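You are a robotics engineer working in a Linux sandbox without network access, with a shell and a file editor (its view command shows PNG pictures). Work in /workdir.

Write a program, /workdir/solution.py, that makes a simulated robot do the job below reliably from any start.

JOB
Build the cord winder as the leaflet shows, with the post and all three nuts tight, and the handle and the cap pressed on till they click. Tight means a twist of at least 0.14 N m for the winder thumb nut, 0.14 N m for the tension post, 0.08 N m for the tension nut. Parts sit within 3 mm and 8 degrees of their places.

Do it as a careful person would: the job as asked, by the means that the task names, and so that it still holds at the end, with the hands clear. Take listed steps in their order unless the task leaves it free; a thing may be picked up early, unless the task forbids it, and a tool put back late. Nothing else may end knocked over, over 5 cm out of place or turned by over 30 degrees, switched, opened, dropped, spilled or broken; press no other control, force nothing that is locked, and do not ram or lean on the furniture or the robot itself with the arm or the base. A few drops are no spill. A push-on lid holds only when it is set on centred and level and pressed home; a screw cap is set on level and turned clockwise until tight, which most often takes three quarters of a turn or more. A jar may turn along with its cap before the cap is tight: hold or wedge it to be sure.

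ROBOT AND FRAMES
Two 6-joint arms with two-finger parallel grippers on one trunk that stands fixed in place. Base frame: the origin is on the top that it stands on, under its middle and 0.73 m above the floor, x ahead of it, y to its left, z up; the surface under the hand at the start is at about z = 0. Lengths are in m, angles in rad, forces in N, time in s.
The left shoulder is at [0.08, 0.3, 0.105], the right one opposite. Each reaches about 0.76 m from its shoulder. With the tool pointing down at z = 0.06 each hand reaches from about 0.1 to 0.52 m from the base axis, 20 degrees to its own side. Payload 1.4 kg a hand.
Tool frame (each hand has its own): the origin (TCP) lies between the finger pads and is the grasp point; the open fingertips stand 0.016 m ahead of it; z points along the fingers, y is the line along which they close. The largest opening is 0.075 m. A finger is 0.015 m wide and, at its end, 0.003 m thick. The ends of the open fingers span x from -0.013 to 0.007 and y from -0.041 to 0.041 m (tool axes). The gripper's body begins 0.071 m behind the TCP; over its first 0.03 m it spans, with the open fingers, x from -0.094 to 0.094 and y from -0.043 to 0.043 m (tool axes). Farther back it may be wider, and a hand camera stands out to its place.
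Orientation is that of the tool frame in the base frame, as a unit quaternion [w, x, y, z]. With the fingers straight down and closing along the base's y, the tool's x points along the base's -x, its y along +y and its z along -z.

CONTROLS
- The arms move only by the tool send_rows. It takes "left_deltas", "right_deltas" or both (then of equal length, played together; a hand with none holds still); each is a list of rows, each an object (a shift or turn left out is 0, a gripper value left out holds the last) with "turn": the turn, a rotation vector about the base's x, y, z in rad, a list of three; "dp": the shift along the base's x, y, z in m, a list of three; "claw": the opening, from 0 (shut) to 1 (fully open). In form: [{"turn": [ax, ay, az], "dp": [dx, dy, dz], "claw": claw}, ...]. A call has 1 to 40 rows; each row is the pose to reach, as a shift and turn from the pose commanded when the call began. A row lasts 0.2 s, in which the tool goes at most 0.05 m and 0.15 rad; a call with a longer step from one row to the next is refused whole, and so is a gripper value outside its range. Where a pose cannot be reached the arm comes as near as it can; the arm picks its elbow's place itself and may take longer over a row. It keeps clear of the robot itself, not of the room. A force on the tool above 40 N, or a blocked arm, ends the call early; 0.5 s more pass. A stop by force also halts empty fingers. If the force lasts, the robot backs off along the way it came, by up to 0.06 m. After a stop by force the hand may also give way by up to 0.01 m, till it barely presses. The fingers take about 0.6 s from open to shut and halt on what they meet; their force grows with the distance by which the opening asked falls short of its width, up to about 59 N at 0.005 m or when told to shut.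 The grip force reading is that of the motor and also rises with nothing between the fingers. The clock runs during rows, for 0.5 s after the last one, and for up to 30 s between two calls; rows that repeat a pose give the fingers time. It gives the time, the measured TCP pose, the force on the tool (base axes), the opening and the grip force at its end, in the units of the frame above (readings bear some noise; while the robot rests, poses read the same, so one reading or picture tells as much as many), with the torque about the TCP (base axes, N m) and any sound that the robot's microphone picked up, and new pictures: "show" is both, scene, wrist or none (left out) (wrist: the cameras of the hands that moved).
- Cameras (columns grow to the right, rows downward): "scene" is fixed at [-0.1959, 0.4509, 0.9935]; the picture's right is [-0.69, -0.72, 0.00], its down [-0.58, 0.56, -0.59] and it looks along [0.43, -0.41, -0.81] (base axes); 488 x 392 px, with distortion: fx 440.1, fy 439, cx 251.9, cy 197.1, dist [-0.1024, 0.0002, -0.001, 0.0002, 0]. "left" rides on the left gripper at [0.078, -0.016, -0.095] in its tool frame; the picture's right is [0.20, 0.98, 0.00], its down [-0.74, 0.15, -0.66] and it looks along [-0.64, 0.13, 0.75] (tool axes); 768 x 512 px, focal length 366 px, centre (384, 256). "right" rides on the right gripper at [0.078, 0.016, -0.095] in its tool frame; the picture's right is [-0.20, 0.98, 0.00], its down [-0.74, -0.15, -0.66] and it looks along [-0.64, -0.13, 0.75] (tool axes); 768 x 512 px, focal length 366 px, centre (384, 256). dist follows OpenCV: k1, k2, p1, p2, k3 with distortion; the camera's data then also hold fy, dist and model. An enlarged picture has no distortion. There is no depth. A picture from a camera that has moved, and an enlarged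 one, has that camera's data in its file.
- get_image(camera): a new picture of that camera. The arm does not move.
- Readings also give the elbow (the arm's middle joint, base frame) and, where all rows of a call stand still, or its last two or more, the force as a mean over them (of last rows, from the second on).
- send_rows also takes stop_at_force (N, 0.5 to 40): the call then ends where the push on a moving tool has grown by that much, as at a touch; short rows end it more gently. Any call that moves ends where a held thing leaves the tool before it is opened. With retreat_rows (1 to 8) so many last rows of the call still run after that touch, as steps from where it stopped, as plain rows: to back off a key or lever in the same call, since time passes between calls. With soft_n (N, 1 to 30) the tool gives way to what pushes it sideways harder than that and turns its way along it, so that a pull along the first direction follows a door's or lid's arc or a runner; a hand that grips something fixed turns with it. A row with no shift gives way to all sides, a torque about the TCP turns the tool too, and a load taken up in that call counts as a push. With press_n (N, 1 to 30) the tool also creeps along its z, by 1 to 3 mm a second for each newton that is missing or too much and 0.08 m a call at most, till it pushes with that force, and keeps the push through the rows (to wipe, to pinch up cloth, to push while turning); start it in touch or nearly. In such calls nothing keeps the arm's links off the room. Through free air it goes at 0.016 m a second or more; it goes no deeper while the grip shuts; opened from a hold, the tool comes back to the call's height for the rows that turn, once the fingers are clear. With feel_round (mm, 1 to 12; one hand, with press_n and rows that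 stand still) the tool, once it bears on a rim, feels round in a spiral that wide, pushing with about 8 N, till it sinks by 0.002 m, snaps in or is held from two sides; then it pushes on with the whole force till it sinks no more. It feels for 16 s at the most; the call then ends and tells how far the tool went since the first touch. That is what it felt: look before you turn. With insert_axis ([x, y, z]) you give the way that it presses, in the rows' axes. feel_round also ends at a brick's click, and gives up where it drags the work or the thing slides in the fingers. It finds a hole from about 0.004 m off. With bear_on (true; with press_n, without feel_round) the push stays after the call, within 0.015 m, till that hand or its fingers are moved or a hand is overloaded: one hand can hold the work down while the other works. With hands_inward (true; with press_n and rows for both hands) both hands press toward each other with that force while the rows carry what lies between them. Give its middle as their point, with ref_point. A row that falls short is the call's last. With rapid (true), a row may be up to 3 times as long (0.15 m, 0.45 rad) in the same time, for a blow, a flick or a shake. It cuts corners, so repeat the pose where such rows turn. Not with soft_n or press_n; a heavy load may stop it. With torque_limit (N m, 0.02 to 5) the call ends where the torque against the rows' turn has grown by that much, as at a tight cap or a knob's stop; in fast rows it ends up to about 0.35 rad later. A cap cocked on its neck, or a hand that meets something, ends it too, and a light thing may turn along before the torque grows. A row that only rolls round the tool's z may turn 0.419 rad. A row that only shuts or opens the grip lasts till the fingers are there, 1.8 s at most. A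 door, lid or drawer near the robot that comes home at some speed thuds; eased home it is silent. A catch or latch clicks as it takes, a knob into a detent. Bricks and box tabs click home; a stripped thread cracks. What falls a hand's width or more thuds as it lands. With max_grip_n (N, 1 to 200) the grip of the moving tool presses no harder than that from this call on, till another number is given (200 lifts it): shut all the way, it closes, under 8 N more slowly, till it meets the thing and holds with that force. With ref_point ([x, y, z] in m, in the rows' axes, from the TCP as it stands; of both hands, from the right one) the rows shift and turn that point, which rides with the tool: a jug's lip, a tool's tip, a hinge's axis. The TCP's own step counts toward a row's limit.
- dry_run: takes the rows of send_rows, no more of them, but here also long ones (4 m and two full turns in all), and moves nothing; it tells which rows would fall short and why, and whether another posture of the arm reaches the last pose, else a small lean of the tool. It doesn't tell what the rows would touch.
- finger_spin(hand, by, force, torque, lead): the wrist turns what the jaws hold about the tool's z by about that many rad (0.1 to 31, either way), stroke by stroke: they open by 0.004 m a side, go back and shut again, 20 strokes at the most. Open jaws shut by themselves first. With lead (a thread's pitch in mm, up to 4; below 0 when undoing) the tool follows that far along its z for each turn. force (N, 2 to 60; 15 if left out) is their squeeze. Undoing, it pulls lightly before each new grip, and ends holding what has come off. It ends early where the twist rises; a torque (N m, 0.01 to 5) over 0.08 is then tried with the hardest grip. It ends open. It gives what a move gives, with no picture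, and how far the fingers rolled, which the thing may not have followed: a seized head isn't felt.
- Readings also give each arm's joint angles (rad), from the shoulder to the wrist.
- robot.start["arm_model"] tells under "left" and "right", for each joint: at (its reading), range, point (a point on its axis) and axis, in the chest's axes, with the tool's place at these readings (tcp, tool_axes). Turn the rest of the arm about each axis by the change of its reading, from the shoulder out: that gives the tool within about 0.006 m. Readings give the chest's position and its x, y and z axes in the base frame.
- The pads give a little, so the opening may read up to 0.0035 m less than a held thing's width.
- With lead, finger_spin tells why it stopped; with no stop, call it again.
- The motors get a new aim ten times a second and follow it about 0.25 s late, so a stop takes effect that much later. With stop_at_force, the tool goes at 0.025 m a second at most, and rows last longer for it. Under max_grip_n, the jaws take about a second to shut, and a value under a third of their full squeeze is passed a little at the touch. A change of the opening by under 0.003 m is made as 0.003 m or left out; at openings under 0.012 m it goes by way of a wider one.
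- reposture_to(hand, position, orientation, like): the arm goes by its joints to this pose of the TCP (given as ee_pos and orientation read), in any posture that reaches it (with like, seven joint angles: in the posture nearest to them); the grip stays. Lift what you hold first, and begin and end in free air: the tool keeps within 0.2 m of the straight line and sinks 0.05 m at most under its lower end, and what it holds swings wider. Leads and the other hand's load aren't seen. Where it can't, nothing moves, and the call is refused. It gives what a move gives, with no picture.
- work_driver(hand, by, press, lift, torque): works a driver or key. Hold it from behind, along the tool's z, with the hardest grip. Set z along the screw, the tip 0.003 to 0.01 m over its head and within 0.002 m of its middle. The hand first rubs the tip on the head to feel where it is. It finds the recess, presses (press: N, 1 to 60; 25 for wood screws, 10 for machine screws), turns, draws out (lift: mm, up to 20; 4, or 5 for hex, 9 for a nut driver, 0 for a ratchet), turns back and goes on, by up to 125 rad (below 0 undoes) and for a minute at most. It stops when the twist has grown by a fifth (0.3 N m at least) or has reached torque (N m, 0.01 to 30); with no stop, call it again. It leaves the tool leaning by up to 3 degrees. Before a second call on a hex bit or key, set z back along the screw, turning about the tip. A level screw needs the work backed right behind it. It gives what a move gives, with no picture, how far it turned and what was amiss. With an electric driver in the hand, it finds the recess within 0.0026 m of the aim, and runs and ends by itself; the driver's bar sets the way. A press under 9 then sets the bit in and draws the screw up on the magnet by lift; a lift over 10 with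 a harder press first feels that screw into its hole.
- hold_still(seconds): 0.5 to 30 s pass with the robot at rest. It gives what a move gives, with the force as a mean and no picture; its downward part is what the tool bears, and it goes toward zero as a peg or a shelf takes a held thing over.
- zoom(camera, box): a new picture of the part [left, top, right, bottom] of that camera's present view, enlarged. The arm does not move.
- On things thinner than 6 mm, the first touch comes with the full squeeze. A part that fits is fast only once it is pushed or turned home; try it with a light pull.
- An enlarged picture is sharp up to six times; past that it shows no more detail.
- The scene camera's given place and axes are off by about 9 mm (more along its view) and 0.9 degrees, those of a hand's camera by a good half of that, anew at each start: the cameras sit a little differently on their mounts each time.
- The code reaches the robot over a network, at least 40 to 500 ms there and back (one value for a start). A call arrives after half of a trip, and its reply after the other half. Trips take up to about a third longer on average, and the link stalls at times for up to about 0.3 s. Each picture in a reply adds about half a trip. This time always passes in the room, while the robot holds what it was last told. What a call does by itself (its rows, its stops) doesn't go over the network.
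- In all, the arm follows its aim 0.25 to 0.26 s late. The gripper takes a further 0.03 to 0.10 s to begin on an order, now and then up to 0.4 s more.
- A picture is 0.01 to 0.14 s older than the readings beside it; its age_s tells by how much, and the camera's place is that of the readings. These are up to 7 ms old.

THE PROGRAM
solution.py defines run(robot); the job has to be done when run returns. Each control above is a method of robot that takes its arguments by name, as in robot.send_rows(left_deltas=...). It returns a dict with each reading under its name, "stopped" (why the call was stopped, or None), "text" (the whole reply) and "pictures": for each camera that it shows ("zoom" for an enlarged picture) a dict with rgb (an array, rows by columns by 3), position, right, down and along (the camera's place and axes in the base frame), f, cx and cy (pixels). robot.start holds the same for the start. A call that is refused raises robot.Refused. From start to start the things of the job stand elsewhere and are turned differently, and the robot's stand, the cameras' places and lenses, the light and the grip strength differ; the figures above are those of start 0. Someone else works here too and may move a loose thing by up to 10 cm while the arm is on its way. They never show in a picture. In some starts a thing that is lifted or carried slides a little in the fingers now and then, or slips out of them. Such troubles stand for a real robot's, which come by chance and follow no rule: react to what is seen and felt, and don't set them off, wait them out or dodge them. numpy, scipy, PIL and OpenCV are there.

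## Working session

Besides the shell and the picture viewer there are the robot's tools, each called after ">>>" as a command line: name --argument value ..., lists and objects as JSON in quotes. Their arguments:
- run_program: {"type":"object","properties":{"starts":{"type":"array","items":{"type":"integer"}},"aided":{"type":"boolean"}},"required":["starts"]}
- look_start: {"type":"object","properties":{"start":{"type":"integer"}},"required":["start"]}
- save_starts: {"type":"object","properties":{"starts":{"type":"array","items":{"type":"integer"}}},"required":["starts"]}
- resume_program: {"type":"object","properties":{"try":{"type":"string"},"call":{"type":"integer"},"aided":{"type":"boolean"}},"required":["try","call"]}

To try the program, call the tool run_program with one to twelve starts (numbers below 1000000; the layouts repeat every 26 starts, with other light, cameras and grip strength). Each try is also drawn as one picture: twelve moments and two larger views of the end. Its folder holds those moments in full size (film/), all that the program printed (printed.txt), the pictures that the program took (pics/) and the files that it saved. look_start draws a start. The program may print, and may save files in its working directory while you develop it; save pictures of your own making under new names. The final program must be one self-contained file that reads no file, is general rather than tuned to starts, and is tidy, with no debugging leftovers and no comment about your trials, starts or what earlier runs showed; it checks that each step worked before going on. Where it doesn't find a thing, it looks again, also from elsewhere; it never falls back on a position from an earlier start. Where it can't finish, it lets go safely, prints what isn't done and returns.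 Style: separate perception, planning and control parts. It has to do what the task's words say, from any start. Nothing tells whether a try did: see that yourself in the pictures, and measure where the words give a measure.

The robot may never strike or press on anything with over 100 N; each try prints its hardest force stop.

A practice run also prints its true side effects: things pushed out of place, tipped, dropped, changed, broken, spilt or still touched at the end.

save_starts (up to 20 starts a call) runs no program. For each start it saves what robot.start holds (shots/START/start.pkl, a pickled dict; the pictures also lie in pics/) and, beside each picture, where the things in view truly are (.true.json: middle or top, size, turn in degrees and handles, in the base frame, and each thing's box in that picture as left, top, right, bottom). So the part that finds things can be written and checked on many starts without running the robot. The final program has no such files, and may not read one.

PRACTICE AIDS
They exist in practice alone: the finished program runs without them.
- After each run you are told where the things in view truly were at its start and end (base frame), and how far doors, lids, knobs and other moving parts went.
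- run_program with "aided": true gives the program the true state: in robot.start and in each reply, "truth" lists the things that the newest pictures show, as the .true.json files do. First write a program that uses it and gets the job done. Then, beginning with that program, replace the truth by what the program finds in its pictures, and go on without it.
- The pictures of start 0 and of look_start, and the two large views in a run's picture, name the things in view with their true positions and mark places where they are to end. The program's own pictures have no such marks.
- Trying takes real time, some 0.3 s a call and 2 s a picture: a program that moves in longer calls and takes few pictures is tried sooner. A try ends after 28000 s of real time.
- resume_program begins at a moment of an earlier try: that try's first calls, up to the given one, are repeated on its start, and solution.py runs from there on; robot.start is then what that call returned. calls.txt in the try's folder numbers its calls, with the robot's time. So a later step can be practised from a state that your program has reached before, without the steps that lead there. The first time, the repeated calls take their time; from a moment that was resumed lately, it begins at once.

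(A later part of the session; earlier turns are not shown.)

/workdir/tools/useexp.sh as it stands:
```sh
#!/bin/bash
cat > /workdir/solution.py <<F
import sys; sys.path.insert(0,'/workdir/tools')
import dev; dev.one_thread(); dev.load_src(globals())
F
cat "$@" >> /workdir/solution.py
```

```bash
cd /workdir; cat src/j_skills.py src/c_models.py
```

```text
# ======================================================================================
# Control: taking, leaving and fitting parts
# ======================================================================================

class Hold:
    """A part in a hand."""

    def __init__(self, rig, arm, part, grasp):
        self.rig, self.arm, self.part, self.kind, self.grasp = rig, arm, part, part.kind, grasp
        self.origin, rig.hold = part.pose, self
        rig.room.things.remove(part)

    @classmethod
    def take(cls, rig, part, taking):
        """Grip a loose part and lift it."""
        arm = cls.reach_for(rig, part, taking)
        hold = cls.close(rig, arm, part, taking.grasp)
        arm.withdraw(Taking.LIFT, Taking.DRAW)
        return hold

    @classmethod
    def shove(cls, rig, part, taking, way):
        """Slide a loose part along a way with the shut fingers."""
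        arm = cls.reach_for(rig, part, taking)
        arm.glide(shifted(part.pose @ taking.grasp.hand, 1.1 * way), 4 * MM)
        part.pose = shifted(part.pose, way)
        arm.glide(shifted(arm.hand, 4 * MM * (EZ - unit(way))))
        arm.withdraw(Taking.LIFT, Taking.DRAW)

    @classmethod
    def reach_for(cls, rig, part, taking):
        """Go over a loose part, look at it once more and come down, feeling for the ground if it is near. Gives the arm."""
        arm, grasp, others = rig.arms[taking.arm.side], taking.grasp, rig.room.without(part).things
        below = room_below(part, grasp, taking.gap, ground_of(part, others))
        view = cls.hover(rig, arm, part, taking)
        rig.sight_board(view)
        picture = arm.enlarged(view, part.middle, part.mesh.size + 14 * MM)
        fit = refit_part(view, picture, part, 13 * MM, others, rig.height_doubt(view, part.middle))
        DEV.note('refit', view, part=part, fit=fit)  #DEV
        if fit.support < 0.3:
            raise Trouble(f"the {part.kind.name} is not where it was")
        part.pose = view.camera @ fit.pose
        cls.come_down(arm, part, grasp)
        sunk = arm.touch_down(part.pose @ grasp.hand, Grasp.PAD, below, 9 * MM) if below < 4.5 * MM else None
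        DEV.say('  touch below %.1f' % (below * 1e3), sunk and sunk * 1e3, arm.force)  #DEV
        if sunk is not None:
            if sunk < below - 7 * MM:
                raise Trouble(f"the fingers met something over the {part.kind.name}")
            part.pose = along_sight(view, part.pose, part.middle, below - sunk)
            arm.glide(shifted(part.pose @ grasp.hand, -min(below, 0.7 * MM) * EZ))
        return arm

    @staticmethod
    def hover(rig, arm, part, taking):
        rig.use(arm)
        rig.travel(arm, arm.model.solve(backed_off(part.pose @ taking.grasp.hand, Taking.LIFT, Taking.DRAW)), taking.gap)
        return rig.look(arm)

    @staticmethod
    def come_down(arm, part, grasp):
        goal = part.pose @ grasp.hand
        arm.glide(backed_off(goal, Taking.LIFT + 2 * MM), 10 * MM)
        arm.trim(Grasp.PAD, apply(goal, Grasp.PAD), 1.5 * MM, 2)
        arm.glide(goal, 7 * MM)
        if (apply(arm.hand, Grasp.PAD) - apply(goal, Grasp.PAD))[2] > 7 * MM:
            raise Trouble(f"the fingers met something over the {part.kind.name}")

    @classmethod
    def close(cls, rig, arm, part, grasp):
        miss = arm.settle(part.pose @ grasp.hand, Grasp.PAD)
        arm.grip(part.kind.squeeze)
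        DEV.say('  closed gap %.1f of %.1f' % (arm.gap * 1e3, grasp.width * 1e3), miss * 1e3, arm.force)  #DEV
        if not -4.5 * MM < arm.gap - grasp.width < 2.5 * MM:
            raise Trouble(f"the fingers did not close on the {part.kind.name}")
        return cls(rig, arm, part, grasp.closed(inv(part.pose) @ arm.hand))

    @property
    def pose(self):
        return self.arm.hand @ inv(self.grasp.hand)

    @property
    def foot(self):
        """The middle of the part's lower end, in the hand's frame."""
        return apply(inv(self.grasp.hand), self.kind.height * EZ * (self.pose[2, 2] < 0))

    def is_held(self):
        return self.arm.gap > max(self.grasp.width - 9 * MM, 0.25 * self.grasp.width)

    def look(self):
        """Find how the part sits between the fingers. Gives the view."""
        if not self.is_held():
            raise Trouble(f"the {self.kind.name} has slipped out")
        view = self.rig.look(self.arm)
        picture = self.arm.enlarged(view, apply(self.pose, self.part.mesh.centre), self.part.mesh.size + 6 * MM)
        fit = fit_load(view, picture, self.kind, self.grasp.hand)
        DEV.say('  load sup %.2f' % fit.support, difference(self.arm.model.mount @ fit.pose, inv(self.grasp.hand)) * DEV.U6)  #DEV
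        DEV.note('load', view, part=self.part, fit=fit, hand=self.grasp.hand)  #DEV
        if fit.support > 0.25:
            self.grasp = Grasp(self.kind, inv(self.arm.model.mount @ fit.pose), self.grasp.width)
        return view

    def carry_over(self, goal):
        """Carry the part to the lift above the best pose of a goal. Gives that pose."""
        cost, T = goal.best(self.arm.model, self.rig.room_of(self.arm), self.grasp)
        if cost == np.inf:
            cost, T = goal.best(self.arm.model, self.rig.room_of(self.arm), self.grasp, -3 * MM)
        if cost == np.inf:
            raise Trouble(f"the {self.kind.name} cannot be left as it is held")
        self.rig.travel(self.arm, self.arm.model.solve(shifted(T, goal.lift * EZ) @ self.grasp.hand), load=self.grasp.load)
        return T

    def glide(self, T, pace=15 * MM):
        self.arm.glide(T @ self.grasp.hand, pace)

    def release(self):
        self.arm.relax()
        self.arm.set_gap(min(self.grasp.width + Grasp.ROOM_TO_LEAVE + MM, FULL_OPENING))

    def let_go(self, lift, T=None):
        """Leave the part, which then is at the pose T if that is known better than the hand tells."""
        self.part.pose = self.pose if T is None else T
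        self.release()
        self.rig.hold = None
        self.rig.room.things.append(self.part)
        self.arm.withdraw(lift)

    def set_down(self, goal):
        T = self.carry_over(goal)
        self.look()
        self.glide(shifted(T, 6 * MM * EZ))
        self.arm.touch_down(T @ self.grasp.hand, self.foot, -MM, 7 * MM)
        self.let_go(goal.lift, self.kind.grounded(self.pose, self.kind.bottom(T)))

    def gauge(self, view, T):
        """Correct how deep the part is thought to sit in the hand, by standing it where its pose is known to be T."""
        self.glide(shifted(T, 7 * MM * EZ), 8 * MM)
        sunk = self.arm.touch_down(T @ self.grasp.hand, self.foot, 0.0, 6 * MM)
        DEV.say('  gauge', sunk and sunk * 1e3)  #DEV
        if sunk is not None and abs(sunk) < 6 * MM:
            sight = apply(self.pose, self.part.mesh.centre) - apply(self.arm.hand, view.arm.mount[:3, 3])
            self.grasp.hand = inv(shifted(self.pose, sight * sunk / min(sight[2], -0.05))) @ self.arm.hand
        self.glide(shifted(T, 4 * MM * EZ))

    def has_tipped(self):
        """Whether a new look shows that the part has turned between the fingers."""
        before = self.grasp.hand[2, :3]
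        self.look()
        return angle_between(before, self.grasp.hand[2, :3]) > 9 * DEG

    def height_over(self, T):
        """How high the part's foot is over where it would be in the pose T."""
        return (apply(self.arm.hand, self.foot) - apply(T @ self.grasp.hand, self.foot))[2]

    def poise(self, T):
        """Bring the part down to a pose in free air, its foot truly over its place. Gives how far the arm droops."""
        droop = 0.0
        if not -1.2 * MM < self.height_over(T) < 3 * MM:
            self.glide(shifted(T, 3 * MM * EZ), 8 * MM)
            droop = np.clip(3 * MM - self.height_over(T), -MM, 6 * MM)
            self.glide(shifted(T, droop * EZ), 3 * MM)
        self.arm.trim(self.foot, apply(T @ self.grasp.hand, self.foot), 0.5 * MM, 4)
        return droop

    def lead_through(self, seat, gate, tooth=0.0):
        """Lower the part past a height over its seat at which it may catch. Gives the seat as turned, or None."""
        random = np.random.default_rng(round(self.arm.reply["clock"]))
        for attempt in range(10 if tooth else 6):
            aim = turned(seat, tooth * ((attempt + 1) // 2) * (-1) ** attempt * EZ)
            if attempt > 1 and not tooth:
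                aim = shifted(aim, heading(random.uniform(0, 2 * np.pi)) * 0.35 * MM * attempt)
            droop = self.poise(shifted(aim, (gate + 2.5 * MM) * EZ))
            e0 = apply(self.arm.hand, self.foot) - apply(aim @ self.grasp.hand, self.foot)  #DEV
            self.glide(shifted(aim, (gate + min(droop, 2 * MM) - 7 * MM) * EZ), 2.5 * MM)
            DEV.gate(self, gate, attempt, e0, apply(self.arm.hand, self.foot) - apply(aim @ self.grasp.hand, self.foot), droop)  #DEV
            if self.height_over(aim) < gate - 2.8 * MM:
                return aim
            if self.kind.tips and self.has_tipped():
                break
        return None

    def press_home(self):
        """Press down ever harder till the part clicks. Tells whether it did."""
        arm = self.arm
        arm.grip(200)
        for force in (8, 15, 22, 28, 34, 40, 45):
            if self.rig.clicked() or arm.force[2] > 32:
                break
            arm.exert(self.pose[:3, 3], -force * EZ)
            DEV.say('  press', force, arm.force, self.pose[2, 3] * 1e3, arm.heard)  #DEV
        return self.rig.clicked()


class Screwing:
    """Turns a part that sits on its thread home, stroke by stroke, and tightens it."""

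    def __init__(self, hold, seat, twist):
        self.hold, self.arm, self.axis, self.twist = hold, hold.arm, seat[:3, 3], twist
        self.body = hold.rig.body(hold.arm, hold.grasp.width + Grasp.ROOM_TO_LEAVE + MM)
        self.squeeze = 80 * twist + 4

    def arc_of(self, hand):
        return arc_nearest(screwing_arcs(self.body, hand, self.axis, MM))

    def run(self):
        """Tells whether the part has become tight."""
        arm, kind = self.arm, self.hold.kind
        self.start_thread()
        hand = turned(arm.hand, swing_between(arm.hand[:3, 2], -EZ))
        hand[:3, 3] = self.axis + (kind.waists[0, 1] + 2 * MM + FINGER_TIP[0, 2]) * EZ
        arc = self.arc_of(hand)
        if arc is None:
            raise Trouble(f"there is no room to turn the {kind.name}")
        self.hold.release()
        at, turned_by = np.clip(0, *arc), 0.0
        arm.glide(turned(hand, at * EZ))
        DEV.say('  arc', np.array(arc) / DEG)  #DEV
        while turned_by < 16 * 2 * np.pi:
            arm.circle(hand, self.axis, at, arc[1])
            arm.grip(self.squeeze)
            if not self.hold.is_held():
                raise Trouble(f"the {kind.name} is not on its thread")
            stiff = self.stroke(hand, arc[1], arc[0])
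            turned_by += arc[1] - arc[0]
            self.hold.release()
            at = self.angle_of(hand, arc[0])
            if stiff or turned_by > 7 * 2 * np.pi:
                start = min(arc[0] + 100 * DEG, arc[1])
                arm.circle(hand, self.axis, at, start)
                if self.tighten(hand, start, arc[0]):
                    return True
                self.hold.release()
                at = self.angle_of(hand, start)
        return False

    def angle_of(self, hand, near):
        """By how much the hand is turned from a pose."""
        return near + wrap(azimuth(self.arm.hand[:3, 0]) - azimuth(hand[:3, 0]) - near)

    def start_thread(self):
        """Press lightly while turning the part back and then forward, without letting go of it."""
        hand = shifted(self.arm.hand, (self.axis - self.hold.pose[:3, 3]) * [1, 1, 0])
        arc = self.arc_of(hand)
        if arc and arc[0] <= 0 <= arc[1]:
            self.arm.grip(self.squeeze)
            self.stroke(hand, 0, arc[1], 2.5)
            self.stroke(hand, arc[1], arc[0], 2.5)

    def stroke(self, hand, start, end, force=1.5):
        """Turn with a light grip, in which a seated part slips. Tells whether the part resisted."""
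        try:
            self.arm.circle(hand, self.axis, start, end, force)
        except Trouble:
            DEV.say('  stroke stopped', self.arm.reply['stopped'])  #DEV
            if np.linalg.norm(self.arm.force) > 20:
                raise
            return True
        DEV.stroke(self, hand, end)  #DEV
        return self.arm.twist > 0.07 + 0.35 * self.twist

    def tighten(self, hand, start, end):
        """Turn by small steps with the hardest grip. Tells whether the twist rose well over what makes the part tight."""
        arm, enough, twists = self.arm, 0.11 + 1.8 * self.twist, [0.0]
        arm.grip(200)
        for angle in np.arange(start - 4 * DEG, end, -4 * DEG):
            arm.follow(arm.model.solve(turned(hand, angle * EZ)[None]))
            twists.append(arm.twist)
            DEV.twisted(self, hand, angle)  #DEV
            if twists[-1] > enough or len(twists) > 8 and max(twists) < 0.14:
                break
        return max(twists) > 0.85 * enough


# ======================================================================================
# Models of the hand, the fixtures and the parts (lengths in mm, measured from pictures)
# ======================================================================================

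TOOTH = [(-3.5, 2.4), (0.0, 1.9), (2.4, 0.68)]
FULL_OPENING = 75 * MM
FINGER_TIP = np.array([[6.5, 0, 16], [-5.7, 0, 16]]) * MM
FINGER_SKEW = rot(np.array([0.38, -0.35, 0.29]) * DEG)


def mirrored(solids, side):
    return [(loops * [1, -1, 1])[:, ::-1] for loops in solids] if side == "left" else solids


def finger_solids(gap):
    """The right hand's fingers in its tool frame, each from its sections as (z, outer y)."""
    solids = []
    for sign, sections in ((1, [(-61.4, 24.7), (-53.5, 24.8), (-11.1, 7.5), (16, 3.0)]),
                           (-1, [(-61.4, 23.4), (-47.4, 23.1), (-10.4, 7.8), (16, 3.1)])):
        loops = []
        for z, outer in sections:
            inner, back = np.interp(z, [-61.4, 16], [4.2, 0]), np.interp(z, [-61.4, 16], [-78.2, -6.3])
            loops.append([(6.3, inner, z), (6.3, outer, z), (back, outer, z), (back, inner, z)])
        loops = np.array(loops) + [0, gap / MM / 2, 0]
        caps = np.repeat(loops[[0, -1]].mean(1, keepdims=True), 4, 1)
        loops = np.concatenate([caps[:1], loops, caps[1:]])
        solids.append((loops if sign > 0 else (loops * [1, -1, 1])[:, ::-1]) @ FINGER_SKEW.T)
    return solids


@functools.lru_cache(32)
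def hand_meshes(gap, side):
    """The fingers and the palm."""
    half = gap / MM / 2
    palm = [box(-87, 8, -half - 26, -half + 37, -75, -59), box(-87, -3, -48, 48, -100, -64)]
    return Mesh(*mirrored(finger_solids(gap), side)), Mesh(*mirrored(palm, side))


@functools.lru_cache(32)
def hand_spheres(gap):
    """Spheres (x, y, z, radius) that fill the hand, with a margin that grows away from the fingertips."""
    spheres = []
    for z in (14.5, 11.5, 7.5, 2, -5, -13, -22, -32, -43, -54):
        inner, back = np.interp(z, [-61.4, 16], [4.2, 0]), np.interp(z, [-61.4, 16], [-77.5, -5.6])
        radius = (np.interp(z, [-50, -11, 16], [24.5, 7.8, 3.0]) - inner) / 2
        first, last = back + 1.2 * radius, 6.5 - radius
        spheres += [(x, sign * (gap / MM / 2 + inner + radius), z, radius + 0.04 * (14.5 - z)) for sign in (1, -1)
                    for x in np.linspace(first, last, int((last - first) / max(1.4 * radius, 4)) + 2)]
    spheres += [(x, sign * (gap / MM / 2 + y), -42 + 0.42 * (x + 56), 7)
                for x, y, sign in lattice(np.linspace(-56, -88, 5), [7, 18], [1, -1])]
    width = max(gap / MM / 2 + 37, 48) - 10
    spheres += [(x, y, -70, 14) for x, y in lattice(np.linspace(-80, 0, 6), np.linspace(-width, width, 7))]
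    spheres += [(x, y, -95, 26) for x, y in lattice([-72, -44, -14], [-30, 0, 30])]
    spheres += [(x, y, -102, 22) for x, y in lattice([30, 60, 88], [-14, 14])]
    spheres += [(-44, 0, z, 38) for z in (-125, -166)]
    return np.array(spheres) * MM


# Spheres that fill the upper arm, the forearm and the wrist at zero angles, by the number of their link.
ARM_SPHERES = {1: np.array([(20, 0, z, 50) for z in (130, 200, 264)]) * MM,
               2: np.array([(x, 0, 324, 45) for x in (60, 120, 190, 265)]) * MM,
               3: np.array([(x, 0, 250, 38) for x in (305, 335)]) * MM}
UPPER_ARM = Mesh(*[cylinder(55, z, z + 30, 12, (20, 0)) for z in range(0, 300, 30)])
FOLDED_ARM = Mesh(cylinder(60, 0, 400), box(-160, 245, -70, 70, 140, 520))
SHOULDER = Mesh(box(-45, 44, -104, 104, 0, 8), cylinder(48, 0, 140))
POLE = Mesh(cylinder(56, 0, 25), cylinder(30, 0, 1000))

PLATE_TOP, WASHER_TOP = 14, 16
CRANK_X, IDLER_X, REEL_X, POST_X, SLOT_X = -101, -40.5, 0, 62.4, 106.5
PLATE_OUTLINE = rounded_box(-158.4, 127, -47.9, 47.9, 10)


def spindle(x, washer, shoulder, tip):
    return [cylinder(washer, PLATE_TOP - 1, WASHER_TOP, 24, (x, 0)),
            lathe([(0, 15), (5, 15), (5, shoulder), (3, shoulder + 0.5), (3, tip), (0, tip)], 16, (x, 0))]


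PLATE = Mesh(prism(PLATE_OUTLINE, 0, PLATE_TOP),
             cylinder(3.3, 13, 14.02, 16, (POST_X, 0)),
             box(SLOT_X - 2.95, SLOT_X + 2.95, -6.45, 6.45, 13, 14.02),
             *[cylinder(4.8, 13, 18.4, 16, (x, y)) for x in (-147, 115.6) for y in (-36.1, 36.1)],
             *spindle(CRANK_X, 15, 55, 64), *spindle(IDLER_X, 10, 35, 42.4), *spindle(REEL_X, 9, 87, 96.4))
LETTERING = box(28, 100, -42, -28, 13, 14.02)

BOARD_TOP, BOARD_HOLE = 12, (67.5, 12.8, 22)
BOARD = Mesh(box(-92.3, 92.3, -112.7, 112.7, 0, BOARD_TOP),
             tube(3.4, 11, 11, BOARD_HOLE[2], 24) + [*BOARD_HOLE[:2], 0],
             lathe([(0, 11), (16, 11), (16, 19.4), (7.5, 19.4), (7.5, 22.3), (0, 22.3)], 24, (-52.4, 75)),
             cylinder(2.5, 11, 21, 16, (65, -45)), box(67, 81, 65, 85, 11, 24.7))

# The leaflet's frame lies in its face; the wall stands behind it.
LEAFLET_FACE = pose(np.array([0, -96.5, 1.5]) * MM, rot(60 * DEG * EX))
LEAFLET = Mesh(box(-211, 211, 0, 301, -3, 0))
BEHIND_LEAFLET = Mesh(box(-215, 215, -90, 100, 0, 12), box(-215, 215, 30, 100, 0, 230), box(-2000, 2000, 150, 500, 0, 1500))
# What the hands keep clear of till the table has been searched: parts anywhere, and cones beside the leaflet.
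LOW_THINGS, TALL_THINGS = Mesh(box(-400, 900, -900, 900, 0, 70)), Mesh(box(215, 700, -45, 150, 0, 170))
CONE = Mesh(lathe([(0, 0), (47, 0), (44, 70), (37, 145), (17, 145), (15, 165), (0, 165)], 24))


class Kind:
    """A kind of part. Its frame stands on its underside, as it is built in.

    tone: its lightness, redness and warmth against those of the table.
    waists: where the fingers may take it, each a radius and the lowest and highest z in mm, the best first.
    sides: for a part that is not round, the azimuths along which the fingers may close, one list for each waist.
    period: the turn after which it looks the same; zero for a round part.
    reversible: it fits either way up. blind: its ends differ mainly by the bore in the lower one.
    stands: it stands firmly on the table. tips: a light push turns it between the fingers."""

    def __init__(self, name, tone, mesh, waists, squeeze=30, sides=None, period=0.0, reversible=False, blind=False, stands=True,
                 tips=False):
        self.name, self.mesh, self.squeeze, self.period, self.reversible = name, mesh, squeeze, period, reversible
        self.waists, self.sides, self.blind, self.stands, self.tips = np.array(waists) * MM, sides, blind, stands, tips
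        self.tone, self.height = np.float32(tone), mesh.vertices[:, 2].max()
        self.flip = turned(np.eye(4), np.pi * EX, [0, 0, self.height / 2])
        self.skin = np.c_[self.spread_points(60), np.zeros(60)]
        self.rests = []
        for normal in [-EZ, *mesh.resting_normals()]:
            if all(self.apart(normal, -rest[2, :3]) > 12 * DEG for rest in self.rests):
                self.rests.append(self.grounded(pose(rotation=rot(swing_between(normal, -EZ))), 0.0))

    def apart(self, a, b):
        """How much two directions in the part's frame differ, given its symmetry."""
        if self.sides:
            return angle_between(a, b)
        a, b = (abs(v[2]) if self.reversible else v[2] for v in (a, b))
        return abs(np.arcsin(np.clip(a, -1, 1)) - np.arcsin(np.clip(b, -1, 1)))

    def spread_points(self, count):
        points = np.vstack([self.mesh.vertices, self.mesh.middles])
        distances, chosen = np.linalg.norm(points - self.mesh.centre, axis=1), []
        for _ in range(count):
            chosen.append(points[distances.argmax()])
            distances = np.minimum(distances, np.linalg.norm(points - chosen[-1], axis=1))
        return np.array(chosen)

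    def bottom(self, T):
        return (self.mesh.vertices @ T[2, :3]).min() + T[2, 3]

    def grounded(self, T, level):
        return shifted(T, (level - self.bottom(T)) * EZ)


def gear(teeth):
    return prism(gear_outline(teeth, 1.25 * teeth - 0.18), 0, 9.4)


def knurled_nut(radius, hub, height):
    return Mesh(lathe([(3.9, 0), (hub, 0), (hub, 4.1), (radius, 4.1), (radius, height), (3.4, height)]))


YELLOW, BLUE, WHITE, WOOD = (-0.35, 0.09, 1.03), (-0.7, -0.5, -1.0), (0.12, -0.06, -0.13), (-0.3, 0.15, 0.2)
ORANGE, BLACK, RED, STEEL = (-0.3, 0.51, 0.75), (-1.03, -0.12, -0.29), (-0.58, 1.02, 0.35), (0.05, -0.08, -0.22)
BRASS, GREEN = (-0.45, 0.17, 0.85), (-0.54, -0.53, 0.03)
PIN_X, ARM_TOP = 50, 37.5
PINION = Kind("reel pinion", YELLOW, Mesh(gear(12), cylinder(11.15, 9, 13), lathe([(0, 10), (8.8, 10), (8.8, 18.8), (0, 18.8)], 6),
                                  tube(5.3, 7.55, 10, 69.4, 24)), [(7.55, 50, 70), (7.55, 24, 50)], period=60 * DEG)
IDLER = Kind("idler gear", BLUE, Mesh(gear(20), tube(5.3, 10.03, 9, 19.4)), [(10, 11, 20), (27.2, 1.5, 9.4)], period=18 * DEG)
CRANK = Kind("crank wheel", WHITE, Mesh(gear(28), tube(5.3, 12.9, 9, ARM_TOP), prism(stadium(7, PIN_X, 9), 29.4, ARM_TOP - 0.01),
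                                 lathe([(0, 37), (3.95, 37), (3.95, 59.5), (3, 61.8), (0, 61.8)], 16, (PIN_X, 0))),
             [(12.9, 20, 38)], squeeze=45, sides=[[90, 270]], period=360 * DEG)
HANDLE = Kind("crank handle", WOOD, Mesh(lathe([(5, 0), (7.9, 0), (9.4, 3), (9.4, 33.3), (7.3, 35.7), (0, 35.7), (0, 25), (4.2, 25)])),
              [(9.4, 16, 33)], squeeze=45, blind=True)
CAP = Kind("idler cap", ORANGE, Mesh(lathe([(3.6, 0), (8.95, 0), (8.95, 9.9), (7.55, 11.1), (0, 11.1), (0, 8), (3.2, 8)])),
           [(9, 2, 10)], squeeze=45, blind=True)
THUMB_NUT = Kind("thumb nut", BLACK, knurled_nut(11.6, 7.45, 14), [(11.8, 3, 14)])
DRIVE_FLANGE = Kind("drive flange", BLACK, Mesh(np.array([ring(r, z, 36) for r, z in [
    (hexagon(17.6), 0), (28.05, 0), (28.05, 5.1), (14.15, 5.1), (14.15, 11.4), (hexagon(17.2), 11.4)]])),
    [(14.1, 6, 11.5), (28, 1.2, 5)], period=60 * DEG)
CORE = Kind("reel core", WOOD, Mesh(tube(14.5, 17, 0, 43.4)), [(17, 26, 44)], squeeze=8, reversible=True)
TOP_FLANGE = Kind("top flange", RED, Mesh(lathe([(7.95, 0), (14, 0), (14, 6.8), (28.2, 6.8), (28.2, 11.7), (7.95, 11.7)], 40)), [(28, 3, 12)])
POST = Kind("tension post", STEEL, Mesh(lathe([(0, 0), (2.75, 0), (2.75, 8.1), (8.95, 8.1), (8.95, 36.7), (7.6, 36.7), (7.6, 43.8),
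                                        (2.55, 43.8), (2.55, 70), (0, 70)], 24)), [(9, 22, 37), (9, 8, 22), (2.55, 46, 68)], squeeze=45, stands=False)
DISC = Kind("tension disc", STEEL, Mesh(lathe([(3.35, 3.7), (8.9, 3.7), (13.95, 0), (14, 0), (14, 0.9), (9, 4.7), (3.35, 4.7)]), crease=25 * DEG),
            [(14, -4, 4.5)], squeeze=22, tips=True)
SPRING = Kind("tension spring", STEEL, Mesh(tube(4.0, 4.7, 0, 13.4, 20)), [(4.6, 4, 14)], squeeze=8, reversible=True, tips=True)
TENSION_NUT = Kind("tension nut", BRASS, knurled_nut(9.65, 6, 13), [(9.8, 3, 13)])
GUIDE = Kind("cord guide", GREEN, Mesh(on_end(prism(stadium(12, 48.2, 9.05), -3.88, 3.88)),
                                on_end(cylinder(4.95, -4.15, 4.15, 16, (48.9, 0))), box(-2.6, 2.6, -6, 6, 0, 12.5)),
             [(4, 26, 42), (9.05, 30, 48)], sides=[[0, 180], [90, 270]], period=180 * DEG, stands=False)
KIT = [PINION, IDLER, CRANK, HANDLE, CAP, THUMB_NUT, THUMB_NUT, DRIVE_FLANGE, CORE, TOP_FLANGE, POST, DISC, DISC, SPRING,
       TENSION_NUT, GUIDE]

# Where the board's holders keep parts, in the board's frame.
HOLDERS = [(DISC, pose(np.array([-53, -41, 17.2]) * MM)), (DISC, pose(np.array([12, -41, 21]) * MM) @ DISC.flip),
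           (GUIDE, pose(np.array([74, 75, 12.5]) * MM)), (POST, pose(np.array([*BOARD_HOLE[:2], BOARD_HOLE[2] - 8.1]) * MM))]
```

```bash
cd /workdir; tools/useexp.sh exp/full.py; tail -5 runs/012_start0/printed.txt; free -m; nproc; df -h /workdir | tail -1; du -sh runs; cat src/h_control.py src/i_rig.py
```

```text
Not done: lower tension disc, upper tension disc, tension spring, cord guide, tension nut
cpu 214 mem 277
               total        used        free      shared  buff/cache   available
Mem:            3984         269        3714          13         217        3714
Swap:              0           0           0
2
/dev/vda        252G  1.6G   80G   2% /
72M	runs


# ======================================================================================
# Control: the arms
# ======================================================================================

class Trouble(Exception):
    """A step did not go as planned; the job looks again and tries anew."""


class Arm:
    """Moves one arm by its joints, making up for their friction, and keeps what it last read."""

    STIFFNESS = np.array([100.0, 120.0, 100.0, 10.0, 10.0, 10.0])
    ROW_SHIFT, ROW_TURN, ROWS = 0.048, 0.145, 40

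    def __init__(self, robot, model):
        self.robot, self.model, self.side, self.kinematics = robot, model, model.side, model.kinematics
        self.q, self.lag, self.reply = self.kinematics.from_reply(robot.start), np.zeros(6), robot.start
        self.aim, self.sent, self.way, self.heard, self.squeezing = None, None, np.zeros(6), "", False

    @staticmethod
    def drag(q):
        """By how much each joint trails its command; friction grows with the load on it."""
        reach = 0.264 * np.sin(q[1]) + 0.25 * np.cos(q[1] + q[2] - 0.24)
        return np.array([5, max(33 * reach - 1, 4), 9.3, 5 + 6 * abs(q[1:4].sum()), 5 + 6 * abs(q[4]), 6.3]) * 1e-3

    @property
    def gap(self):
        return self.reply[self.side + "_finger_gap"]

    @property
    def force(self):
        return np.array(self.reply[self.side + "_contact_force"])

    @property
    def hand(self):
        return self.model.hand(self.q, self.lag)

    def read(self, reply, path=()):
        """Take in a reply; the joints are taken to have come there along the path."""
        q = self.kinematics.from_reply(reply)
        trail = np.array([self.q, *path]) if len(path) else np.array([self.q, q])
        steps = np.diff(trail, axis=0)
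        share = np.abs(steps) + 1e-9
        for step in steps + (q - trail[-1]) * share / share.sum(0):
            self.lag = np.clip(self.lag - step / TrueArm.PLAY, -1, 1)
        self.q, self.reply = q, reply

    @property
    def twist(self):
        """The moment with which the hand turns what it holds clockwise, as seen from above."""
        return self.reply[self.side + "_moment"][2]

    def reposture(self, q):
        """Let the robot go to the joint angles by itself, which also makes its command known."""
        T = self.kinematics.forward(q)
        T[:3, 3] = np.round(T[:3, 3], 4)
        x, y, z, w = Rotation.from_matrix(T[:3, :3]).as_quat()
        try:
            reply = self.robot.reposture_to(hand=self.side, position=T[:3, 3].tolist(), orientation=[w, x, y, z])
        except self.robot.Refused:
            self.aim = self.q
        else:
            self.read(reply)
            self.aim = np.array(q)
        self.way, self.sent = np.zeros(6), self.kinematics.forward(self.aim)

    def command(self, aims, path=(), claw=None, **options):
        """Send joint commands as rows, splitting the steps that are too long and rounding them as the robot does."""
        if self.aim is None:
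            self.reposture(self.q)
        rows, last = [], self.aim
        for aim in np.clip(aims, self.kinematics.lower + 0.004, self.kinematics.upper - 0.004):
            step = difference(self.kinematics.forward(aim), self.kinematics.forward(last))
            turn = max(np.linalg.norm(step[3:]), np.abs(aim - last).max())
            count = int(max(np.linalg.norm(step[:3]) / self.ROW_SHIFT, turn / self.ROW_TURN)) + 1
            rows, last = [*rows, *np.linspace(last, aim, count + 1)[1:]], aim
        while rows:
            steps = np.array([difference(T, self.sent) for T in self.kinematics.forward(np.array(rows[:self.ROWS]))])
            steps = np.c_[steps[:, :3].round(4), steps[:, 3:].round(3)]
            count = next((i for i, step in enumerate(steps) if np.linalg.norm(step[3:]) > 2.9), len(steps))
            deltas = [{"dp": step[:3].tolist(), "turn": step[3:].tolist()} for step in steps[:count]]
            if claw is not None:
                deltas[0]["claw"], self.squeezing = float(np.clip(claw / FULL_OPENING, 0, 1)), claw == 0
            try:
                reply = self.robot.send_rows(**{self.side + "_deltas": deltas}, **options)
            except self.robot.Refused as refusal:
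                self.aim = None
                raise Trouble(f"a move of the {self.side} arm was refused: {refusal}") from None
            self.aim, self.sent, rows = rows[count - 1], nudged(self.sent, steps[count - 1]), rows[count:]
            self.heard += str(reply.get("heard", ""))
            if reply["stopped"]:
                self.read(reply)
                self.aim = None
                raise Trouble(f"the {self.side} arm was stopped: {reply['stopped']}")
        self.read(reply, path)

    def follow(self, path, push=0.0, **options):
        """Run through readings, one for each row, each joint commanded ahead by its friction."""
        aims, last = [], self.q
        for q in path:
            moving = np.abs(q - last) > 4e-4
            self.way, last = np.where(moving, np.sign(q - last), self.way), np.where(moving, q, last)
            aims.append(q + self.way * self.drag(q))
        self.command(np.array(aims) + push, path, **options)

    def move(self, waypoints, speed=1.0, **options):
        """Run the joints straight from one waypoint to the next, slowing down at each."""
        path, last = [], self.q
        for q in waypoints:
            poses = self.kinematics.forward(np.linspace(last, q, 9))
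            steps = np.array([difference(b, a) for a, b in zip(poses, poses[1:])])
            rows = 8 * max(np.linalg.norm(steps[:, :3], axis=1).max() / 0.042, np.linalg.norm(steps[:, 3:], axis=1).max() / 0.13)
            path += [last + share * (q - last) for share in eased(rows / speed)]
            last = q
        self.follow(path, **options)

    def line(self, goal, pace, start=None):
        """Readings that take the true hand straight to a pose, by about pace metres a row."""
        start = self.model.hand(self.q) if start is None else start
        step = difference(goal, start)
        rows = max(np.linalg.norm(step[:3]) / pace, np.linalg.norm(step[3:]) / 0.12)
        path = self.model.solve(np.array([nudged(start, share * step) for share in eased(rows)]))
        if self.kinematics.margin(path).min() < 0:
            raise Trouble(f"the {self.side} arm cannot reach that far")
        return path

    def glide(self, goal, pace=15 * MM, **options):
        self.follow(self.line(goal, pace), **options)

    def withdraw(self, lift, draw=0.0):
        """Rise straight, then draw back along the fingers."""
        top = backed_off(self.hand, lift)
        self.follow([*self.line(top, 10 * MM), *(self.line(backed_off(top, 0, draw), 15 * MM, top) if draw else ())])

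    def rise(self, most):
        """Go straight up as far as the arm can, up to a height."""
        heights = np.linspace(most, 0, 7)[:-1]
        able = self.kinematics.margin(self.model.solve(np.array([backed_off(self.hand, height) for height in heights]))) > 0.02
        if able.any():
            self.withdraw(heights[able.argmax()])

    def touch_down(self, T, point, expected, most):
        """Sink slowly from the pose T till a point of the hand's frame is held up. Gives how far it got, or None."""
        for depth in np.arange(expected + 5 * MM, most + 5 * MM, 3 * MM):
            self.glide(shifted(T, -depth * EZ), 2.5 * MM)
            sunk = (apply(T, point) - apply(self.hand, point))[2]
            if sunk < depth - 3.8 * MM:
                return sunk
        return None

    def settle(self, T, point):
        """Make up for what a point of the hand's frame has fallen short of the pose T. Gives what is left of that."""
        for _ in range(3):
            miss = apply(T, point) - apply(self.hand, point)
            if np.linalg.norm(miss[:2]) < 1.8 * MM and miss[2] > -1.2 * MM or miss[2] < -6 * MM:
                break
            self.glide(shifted(T, 0.3 * miss))
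        return apply(T, point) - apply(self.hand, point)

    def wound(self, q, point, wrench):
        """By how much the joints' commands must lead for the hand to exert a force at a point, and a moment."""
        return self.model.sensitivity(q, self.lag, point)[:, :6].T @ wrench / self.STIFFNESS

    def exert(self, point, force=(0, 0, 0), moment=(0, 0, 0)):
        lead = self.wound(self.q, point, np.r_[force, moment])
        self.command([self.q + lead + np.clip(lead, -self.drag(self.q), self.drag(self.q))] * 2)

    def relax(self):
        self.way = np.zeros(6)
        self.command([self.q])

    def circle(self, hand, axis, start, end, force=0.0, **options):
        """Turn the hand's pose about a vertical axis from one angle to another, pressing down with a force."""
        turns = start + (end - start) * eased(abs(end - start) / 0.135)
        path = self.model.solve(hinged(twist(EZ, axis), turns) @ hand)
        push = np.array([self.wound(q, axis, np.r_[0, 0, -force, 0, 0, 0]) for q in path])
        self.follow(path, push, **options)

    def trim(self, point, target, tolerance, tries=6):
        """Bring a point of the hand's frame over a target, moving only the wrist, whose steps are the finest."""
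        for _ in range(tries):
            now = apply(self.hand, point)
            if np.linalg.norm((target - now)[:2]) < tolerance:
                break
            step = np.zeros(6)
            step[3:5] = np.linalg.solve(self.model.sensitivity(self.q, self.lag, now)[:2, 3:5], (target - now)[:2])
            step[np.abs(step) < 0.45 * tolerance / Body.LEVERS] = 0
            self.way = np.sign(step)
            self.command([self.q + step + self.way * (self.drag(self.q) + TrueArm.PLAY * (self.way * self.lag + 1))])

    def set_gap(self, gap):
        self.command([self.q if self.aim is None else self.aim], claw=gap, max_grip_n=200)

    def grip(self, force):
        self.command([self.q if self.aim is None else self.aim], claw=0.0, max_grip_n=force)

    def view(self):
        reply = self.robot.get_image(camera=self.side)
        return View(self.model, self.q, self.lag, self.gap, Picture(reply["pictures"][self.side]))

    def enlarged(self, view, point, radius):
        """An enlarged picture of what lies within a radius of a point."""
        seen = apply(inv(view.camera), point)
        size = np.array([view.picture.width, view.picture.height])
        half = np.clip(view.picture.f * radius / max(seen[2], 0.03), 43, 255) * np.array([1.5, 1])
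        middle = np.clip(view.picture.project(seen), half, size - half)
        reply = self.robot.zoom(camera=self.side, box=np.r_[middle - half, middle + half].astype(int).tolist())
        return Picture(reply["pictures"]["zoom"])


def eased(rows):
    """The shares of a way at the ends of about so many rows, beginning and ending slowly."""
    count = int(np.ceil(rows + 2.2)) if rows > 0.8 else 1 + int(rows > 0.3)
    paces = np.minimum(np.minimum(np.arange(1, count + 1) * 0.45, np.arange(count, 0, -1) ** 1.5 * 0.17), 1)
    return np.cumsum(paces) / paces.sum()


# ======================================================================================
# Control: getting about and looking
# ======================================================================================

class Rig:
    """Both arms in the room. One of them works at a time, while the other is parked."""

    NARROW = 15 * MM
    # Joint angles of the right arm, mirrored for the left one.
    PARKED = np.array([0, -0.45, 0.4, -0.1, 0, 0])
    FIRST_VIEWS = np.array([[0.3, -0.2, -0.1, -0.1, 0.6, -1.9], [0.75, -0.55, 0.45, -0.1, 0, 0],
                            [1.05, -0.4, 0.2, -0.15, -0.6, 1.9], [0.55, -0.35, 0.1, -0.15, -0.8, 1.9]])

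    def __init__(self, robot):
        self.calibration = Calibration(robot.start)
        self.arms = {side: Arm(robot, model) for side, model in self.calibration.arms.items()}
        self.room = Room([Thing(POLE, np.eye(4))] + [Thing(SHOULDER, upright(*arm.kinematics.origin[:2])) for arm in self.arms.values()])
        self.postures = {side: random_postures(arm.model) for side, arm in self.arms.items()}
        self.working, self.hold, self.troubled, self.last_view = None, None, False, {}

    @staticmethod
    def sided(arm, q):
        return q * (1 if arm.side == "right" else np.array([-1, 1, 1, 1, -1, -1]))

    def other(self, arm):
        return self.arms["left" if arm.side == "right" else "right"]

    def room_of(self, arm):
        """The room with the other arm parked in it."""
        return Room([*self.room.things, Thing(FOLDED_ARM, upright(*self.other(arm).kinematics.origin[:2]))])

    def body(self, arm, gap=0.0, load=None, without=()):
        return Body(arm.model, self.room_of(arm).without(*without), max(gap, arm.gap), load)

    def use(self, arm):
        if self.working not in (None, arm):
            self.park(self.working)
        self.working = arm

    def park(self, arm):
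        self.travel(arm, self.PARKED)
        self.working = None

    def travel(self, arm, q, gap=None, load=None, without=()):
        """Go to joint angles by a free route, setting the fingers to a gap on the way."""
        route = self.body(arm, gap or 0.0, load, without).route(arm.q, q)
        if route is None:
            raise Trouble(f"there is no free way for the {arm.side} arm")
        arm.move(route, claw=gap)

    def look(self, arm):
        self.last_view[arm.side] = view = arm.view()
        DEV.view(self, view)  #DEV
        return view

    def listen(self):
        for arm in self.arms.values():
            arm.heard = ""

    def clicked(self):
        """Whether something has clicked since the robot began to listen."""
        return any(word in arm.heard for arm in self.arms.values() for word in ("snap", "click"))

    def first_views(self, arm, yaw):
        """Look over the middle of the table from near the shoulder, turned by a yaw."""
        views = []
        self.use(arm)
        for q, gap in zip(self.sided(arm, self.FIRST_VIEWS + [yaw, 0, 0, 0, 0, 0]), (30 * MM, self.NARROW, FULL_OPENING, self.NARROW)):
            route = first_reachable(self.body(arm, gap), arm.q, q[None])
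            if route:
                arm.move(route, claw=gap)
                views.append(self.look(arm))
        return views

    def get_bearings(self):
        """Find the plate, the leaflet, the board and the arms' errors. Gives the leaflet's stand and the views taken."""
        for arm in self.arms.values():
            arm.reposture(self.PARKED)
        views, stand, unseen = [], None, [Thing(LOW_THINGS, np.eye(4))]
        for arm in self.arms.values():
            own = []
            for yaw in (0, 0.3, -0.3, 0.6):
                own += self.first_views(arm, yaw)
                arm.model.mount, support = fit_mount(own[-4:]) if own else (arm.model.mount, 0.0)
                waiting = own if support > 0.35 else []
                for _ in range(2):
                    waiting = [view for view in waiting if not sight_plate(self.calibration, view)]
                if stand is None and own:
                    stand = find_leaflet(views + own)
                    if stand is not None:
                        unseen.append(Thing(TALL_THINGS, stand))
                        self.room.things += [Thing(LEAFLET, stand @ LEAFLET_FACE), Thing(BEHIND_LEAFLET, stand), *unseen]
                if support > 0.35 and stand is not None and self.calibration.plate is not None:
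                    break
            else:
                raise Trouble(f"the {arm.side} camera does not show its fingers, the plate and the leaflet")
            self.room.things = [thing for thing in self.room.things if thing.mesh is not PLATE] + [Thing(PLATE, self.calibration.plate)]
            views += own + self.calibrate(arm, 6)
        self.calibration.anchor()
        stand = next(T for T in (find_leaflet(views[::2]), stand) if T is not None)
        places = {PLATE: self.calibration.plate, LEAFLET: stand @ LEAFLET_FACE, BEHIND_LEAFLET: stand}
        for thing in self.room.things:
            thing.pose = places.get(thing.mesh, thing.pose)
        self.room.things.remove(unseen[1])
        return stand, views

    def calibrate(self, arm, count):
        """Look at the plate from the postures that tell most about the arm."""
        plate, postures, views = self.calibration.plate, self.postures[arm.side], []
        outline = apply(plate, lattice(np.linspace(-150, 120, 6), [-45, 45], [PLATE_TOP]) * MM)
        quality = sharpness(self.last_view[arm.side], postures, outline)
        worth = np.sqrt(np.minimum(quality, 1.3).mean(1)) * ((quality > 0).mean(1) > 0.7)
        choice = np.argsort(-worth * np.random.default_rng(2).uniform(0.7, 1, len(worth)))[:min(300, (worth > 0).sum())]
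        self.use(arm)
        choice = choice[self.body(arm).clearance(postures[choice]) > Body.MARGIN + 4 * MM][:80]
        for _ in range(min(count, len(choice))):
            choice = np.array(sorted(choice, key=lambda i: -worth[i] * self.calibration.gain(arm.side, postures[i])))
            route = first_reachable(self.body(arm), arm.q, postures[choice])
            if route is None:
                break
            arm.move(route)
            choice = choice[np.abs(postures[choice] - route[-1]).max(1) > 0.01]
            views.append(self.look(arm))
            sight_plate(self.calibration, views[-1])
        return views

    def look_at(self, point, radius, avoid=(), axis=None):
        """Bring a camera near a point, looking from none of the directions to avoid. Gives its arm and the view."""
        def remoteness(arm):
            distance = np.linalg.norm((arm.kinematics.origin - point)[:2])
            return max(distance, 0.45) - 0.01 * (arm is self.working) + 0.001 * distance

        for arm in sorted(self.arms.values(), key=remoteness):
            body = self.body(arm, self.NARROW)
            route = first_reachable(body, arm.q, viewing_postures(body, arm.q, point, radius, avoid, axis))
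            if route:
                self.use(arm)
                arm.move(route, claw=self.NARROW)
                return arm, self.look(arm)
        raise Trouble("no camera can be brought near enough")

    def sight_board(self, view):
        """Improve the calibration with the board's edges, if the view shows enough of them."""
        for board in (thing for thing in self.room.things if thing.mesh is BOARD):
            spread = 9 * self.calibration.doubt(view, board.middle) + spread_of(3 * MM, 0.5 * DEG)
            fit = fit_in_view(view, BOARD, board.pose, spread, (16, 11, 7, 4, 2.5, 2), count=900)
            DEV.say('  board sup %.2f vis %.2f' % (fit.support, fit.visible), difference(view.camera @ fit.pose, board.pose) * DEV.U6)  #DEV
            if fit.support > 0.45 and fit.visible > 0.3:
                self.calibration.add(view, fit, 0.0)

    def height_doubt(self, view, point):
        """How far off the view may be in the height of a point."""
        up = view.camera[2, :3]
        return 1.5 * np.sqrt(up @ self.calibration.doubt(view, point)[:3, :3] @ up) + 0.5 * MM

    def misplacement(self, view, load=()):
        """The motion that takes things on the plate from where they are to where this view shows them."""
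        plate, back = self.calibration.plate, inv(view.camera)
        near = [thing for thing in (*self.room.things, *load) if thing.kind and np.linalg.norm(thing.middle - plate[:3, 3]) < 0.22]
        fit = fit_in_view(view, PLATE, plate, 9 * self.calibration.doubt(view, plate[:3, 3]), (7, 5, 3, 2, 2),
                          others=[(thing.mesh, back @ thing.pose) for thing in near], count=1000)
        if fit.support < 0.4:
            return np.eye(4)
        self.calibration.add(view, fit)
        return view.camera @ fit.pose @ inv(plate)
```

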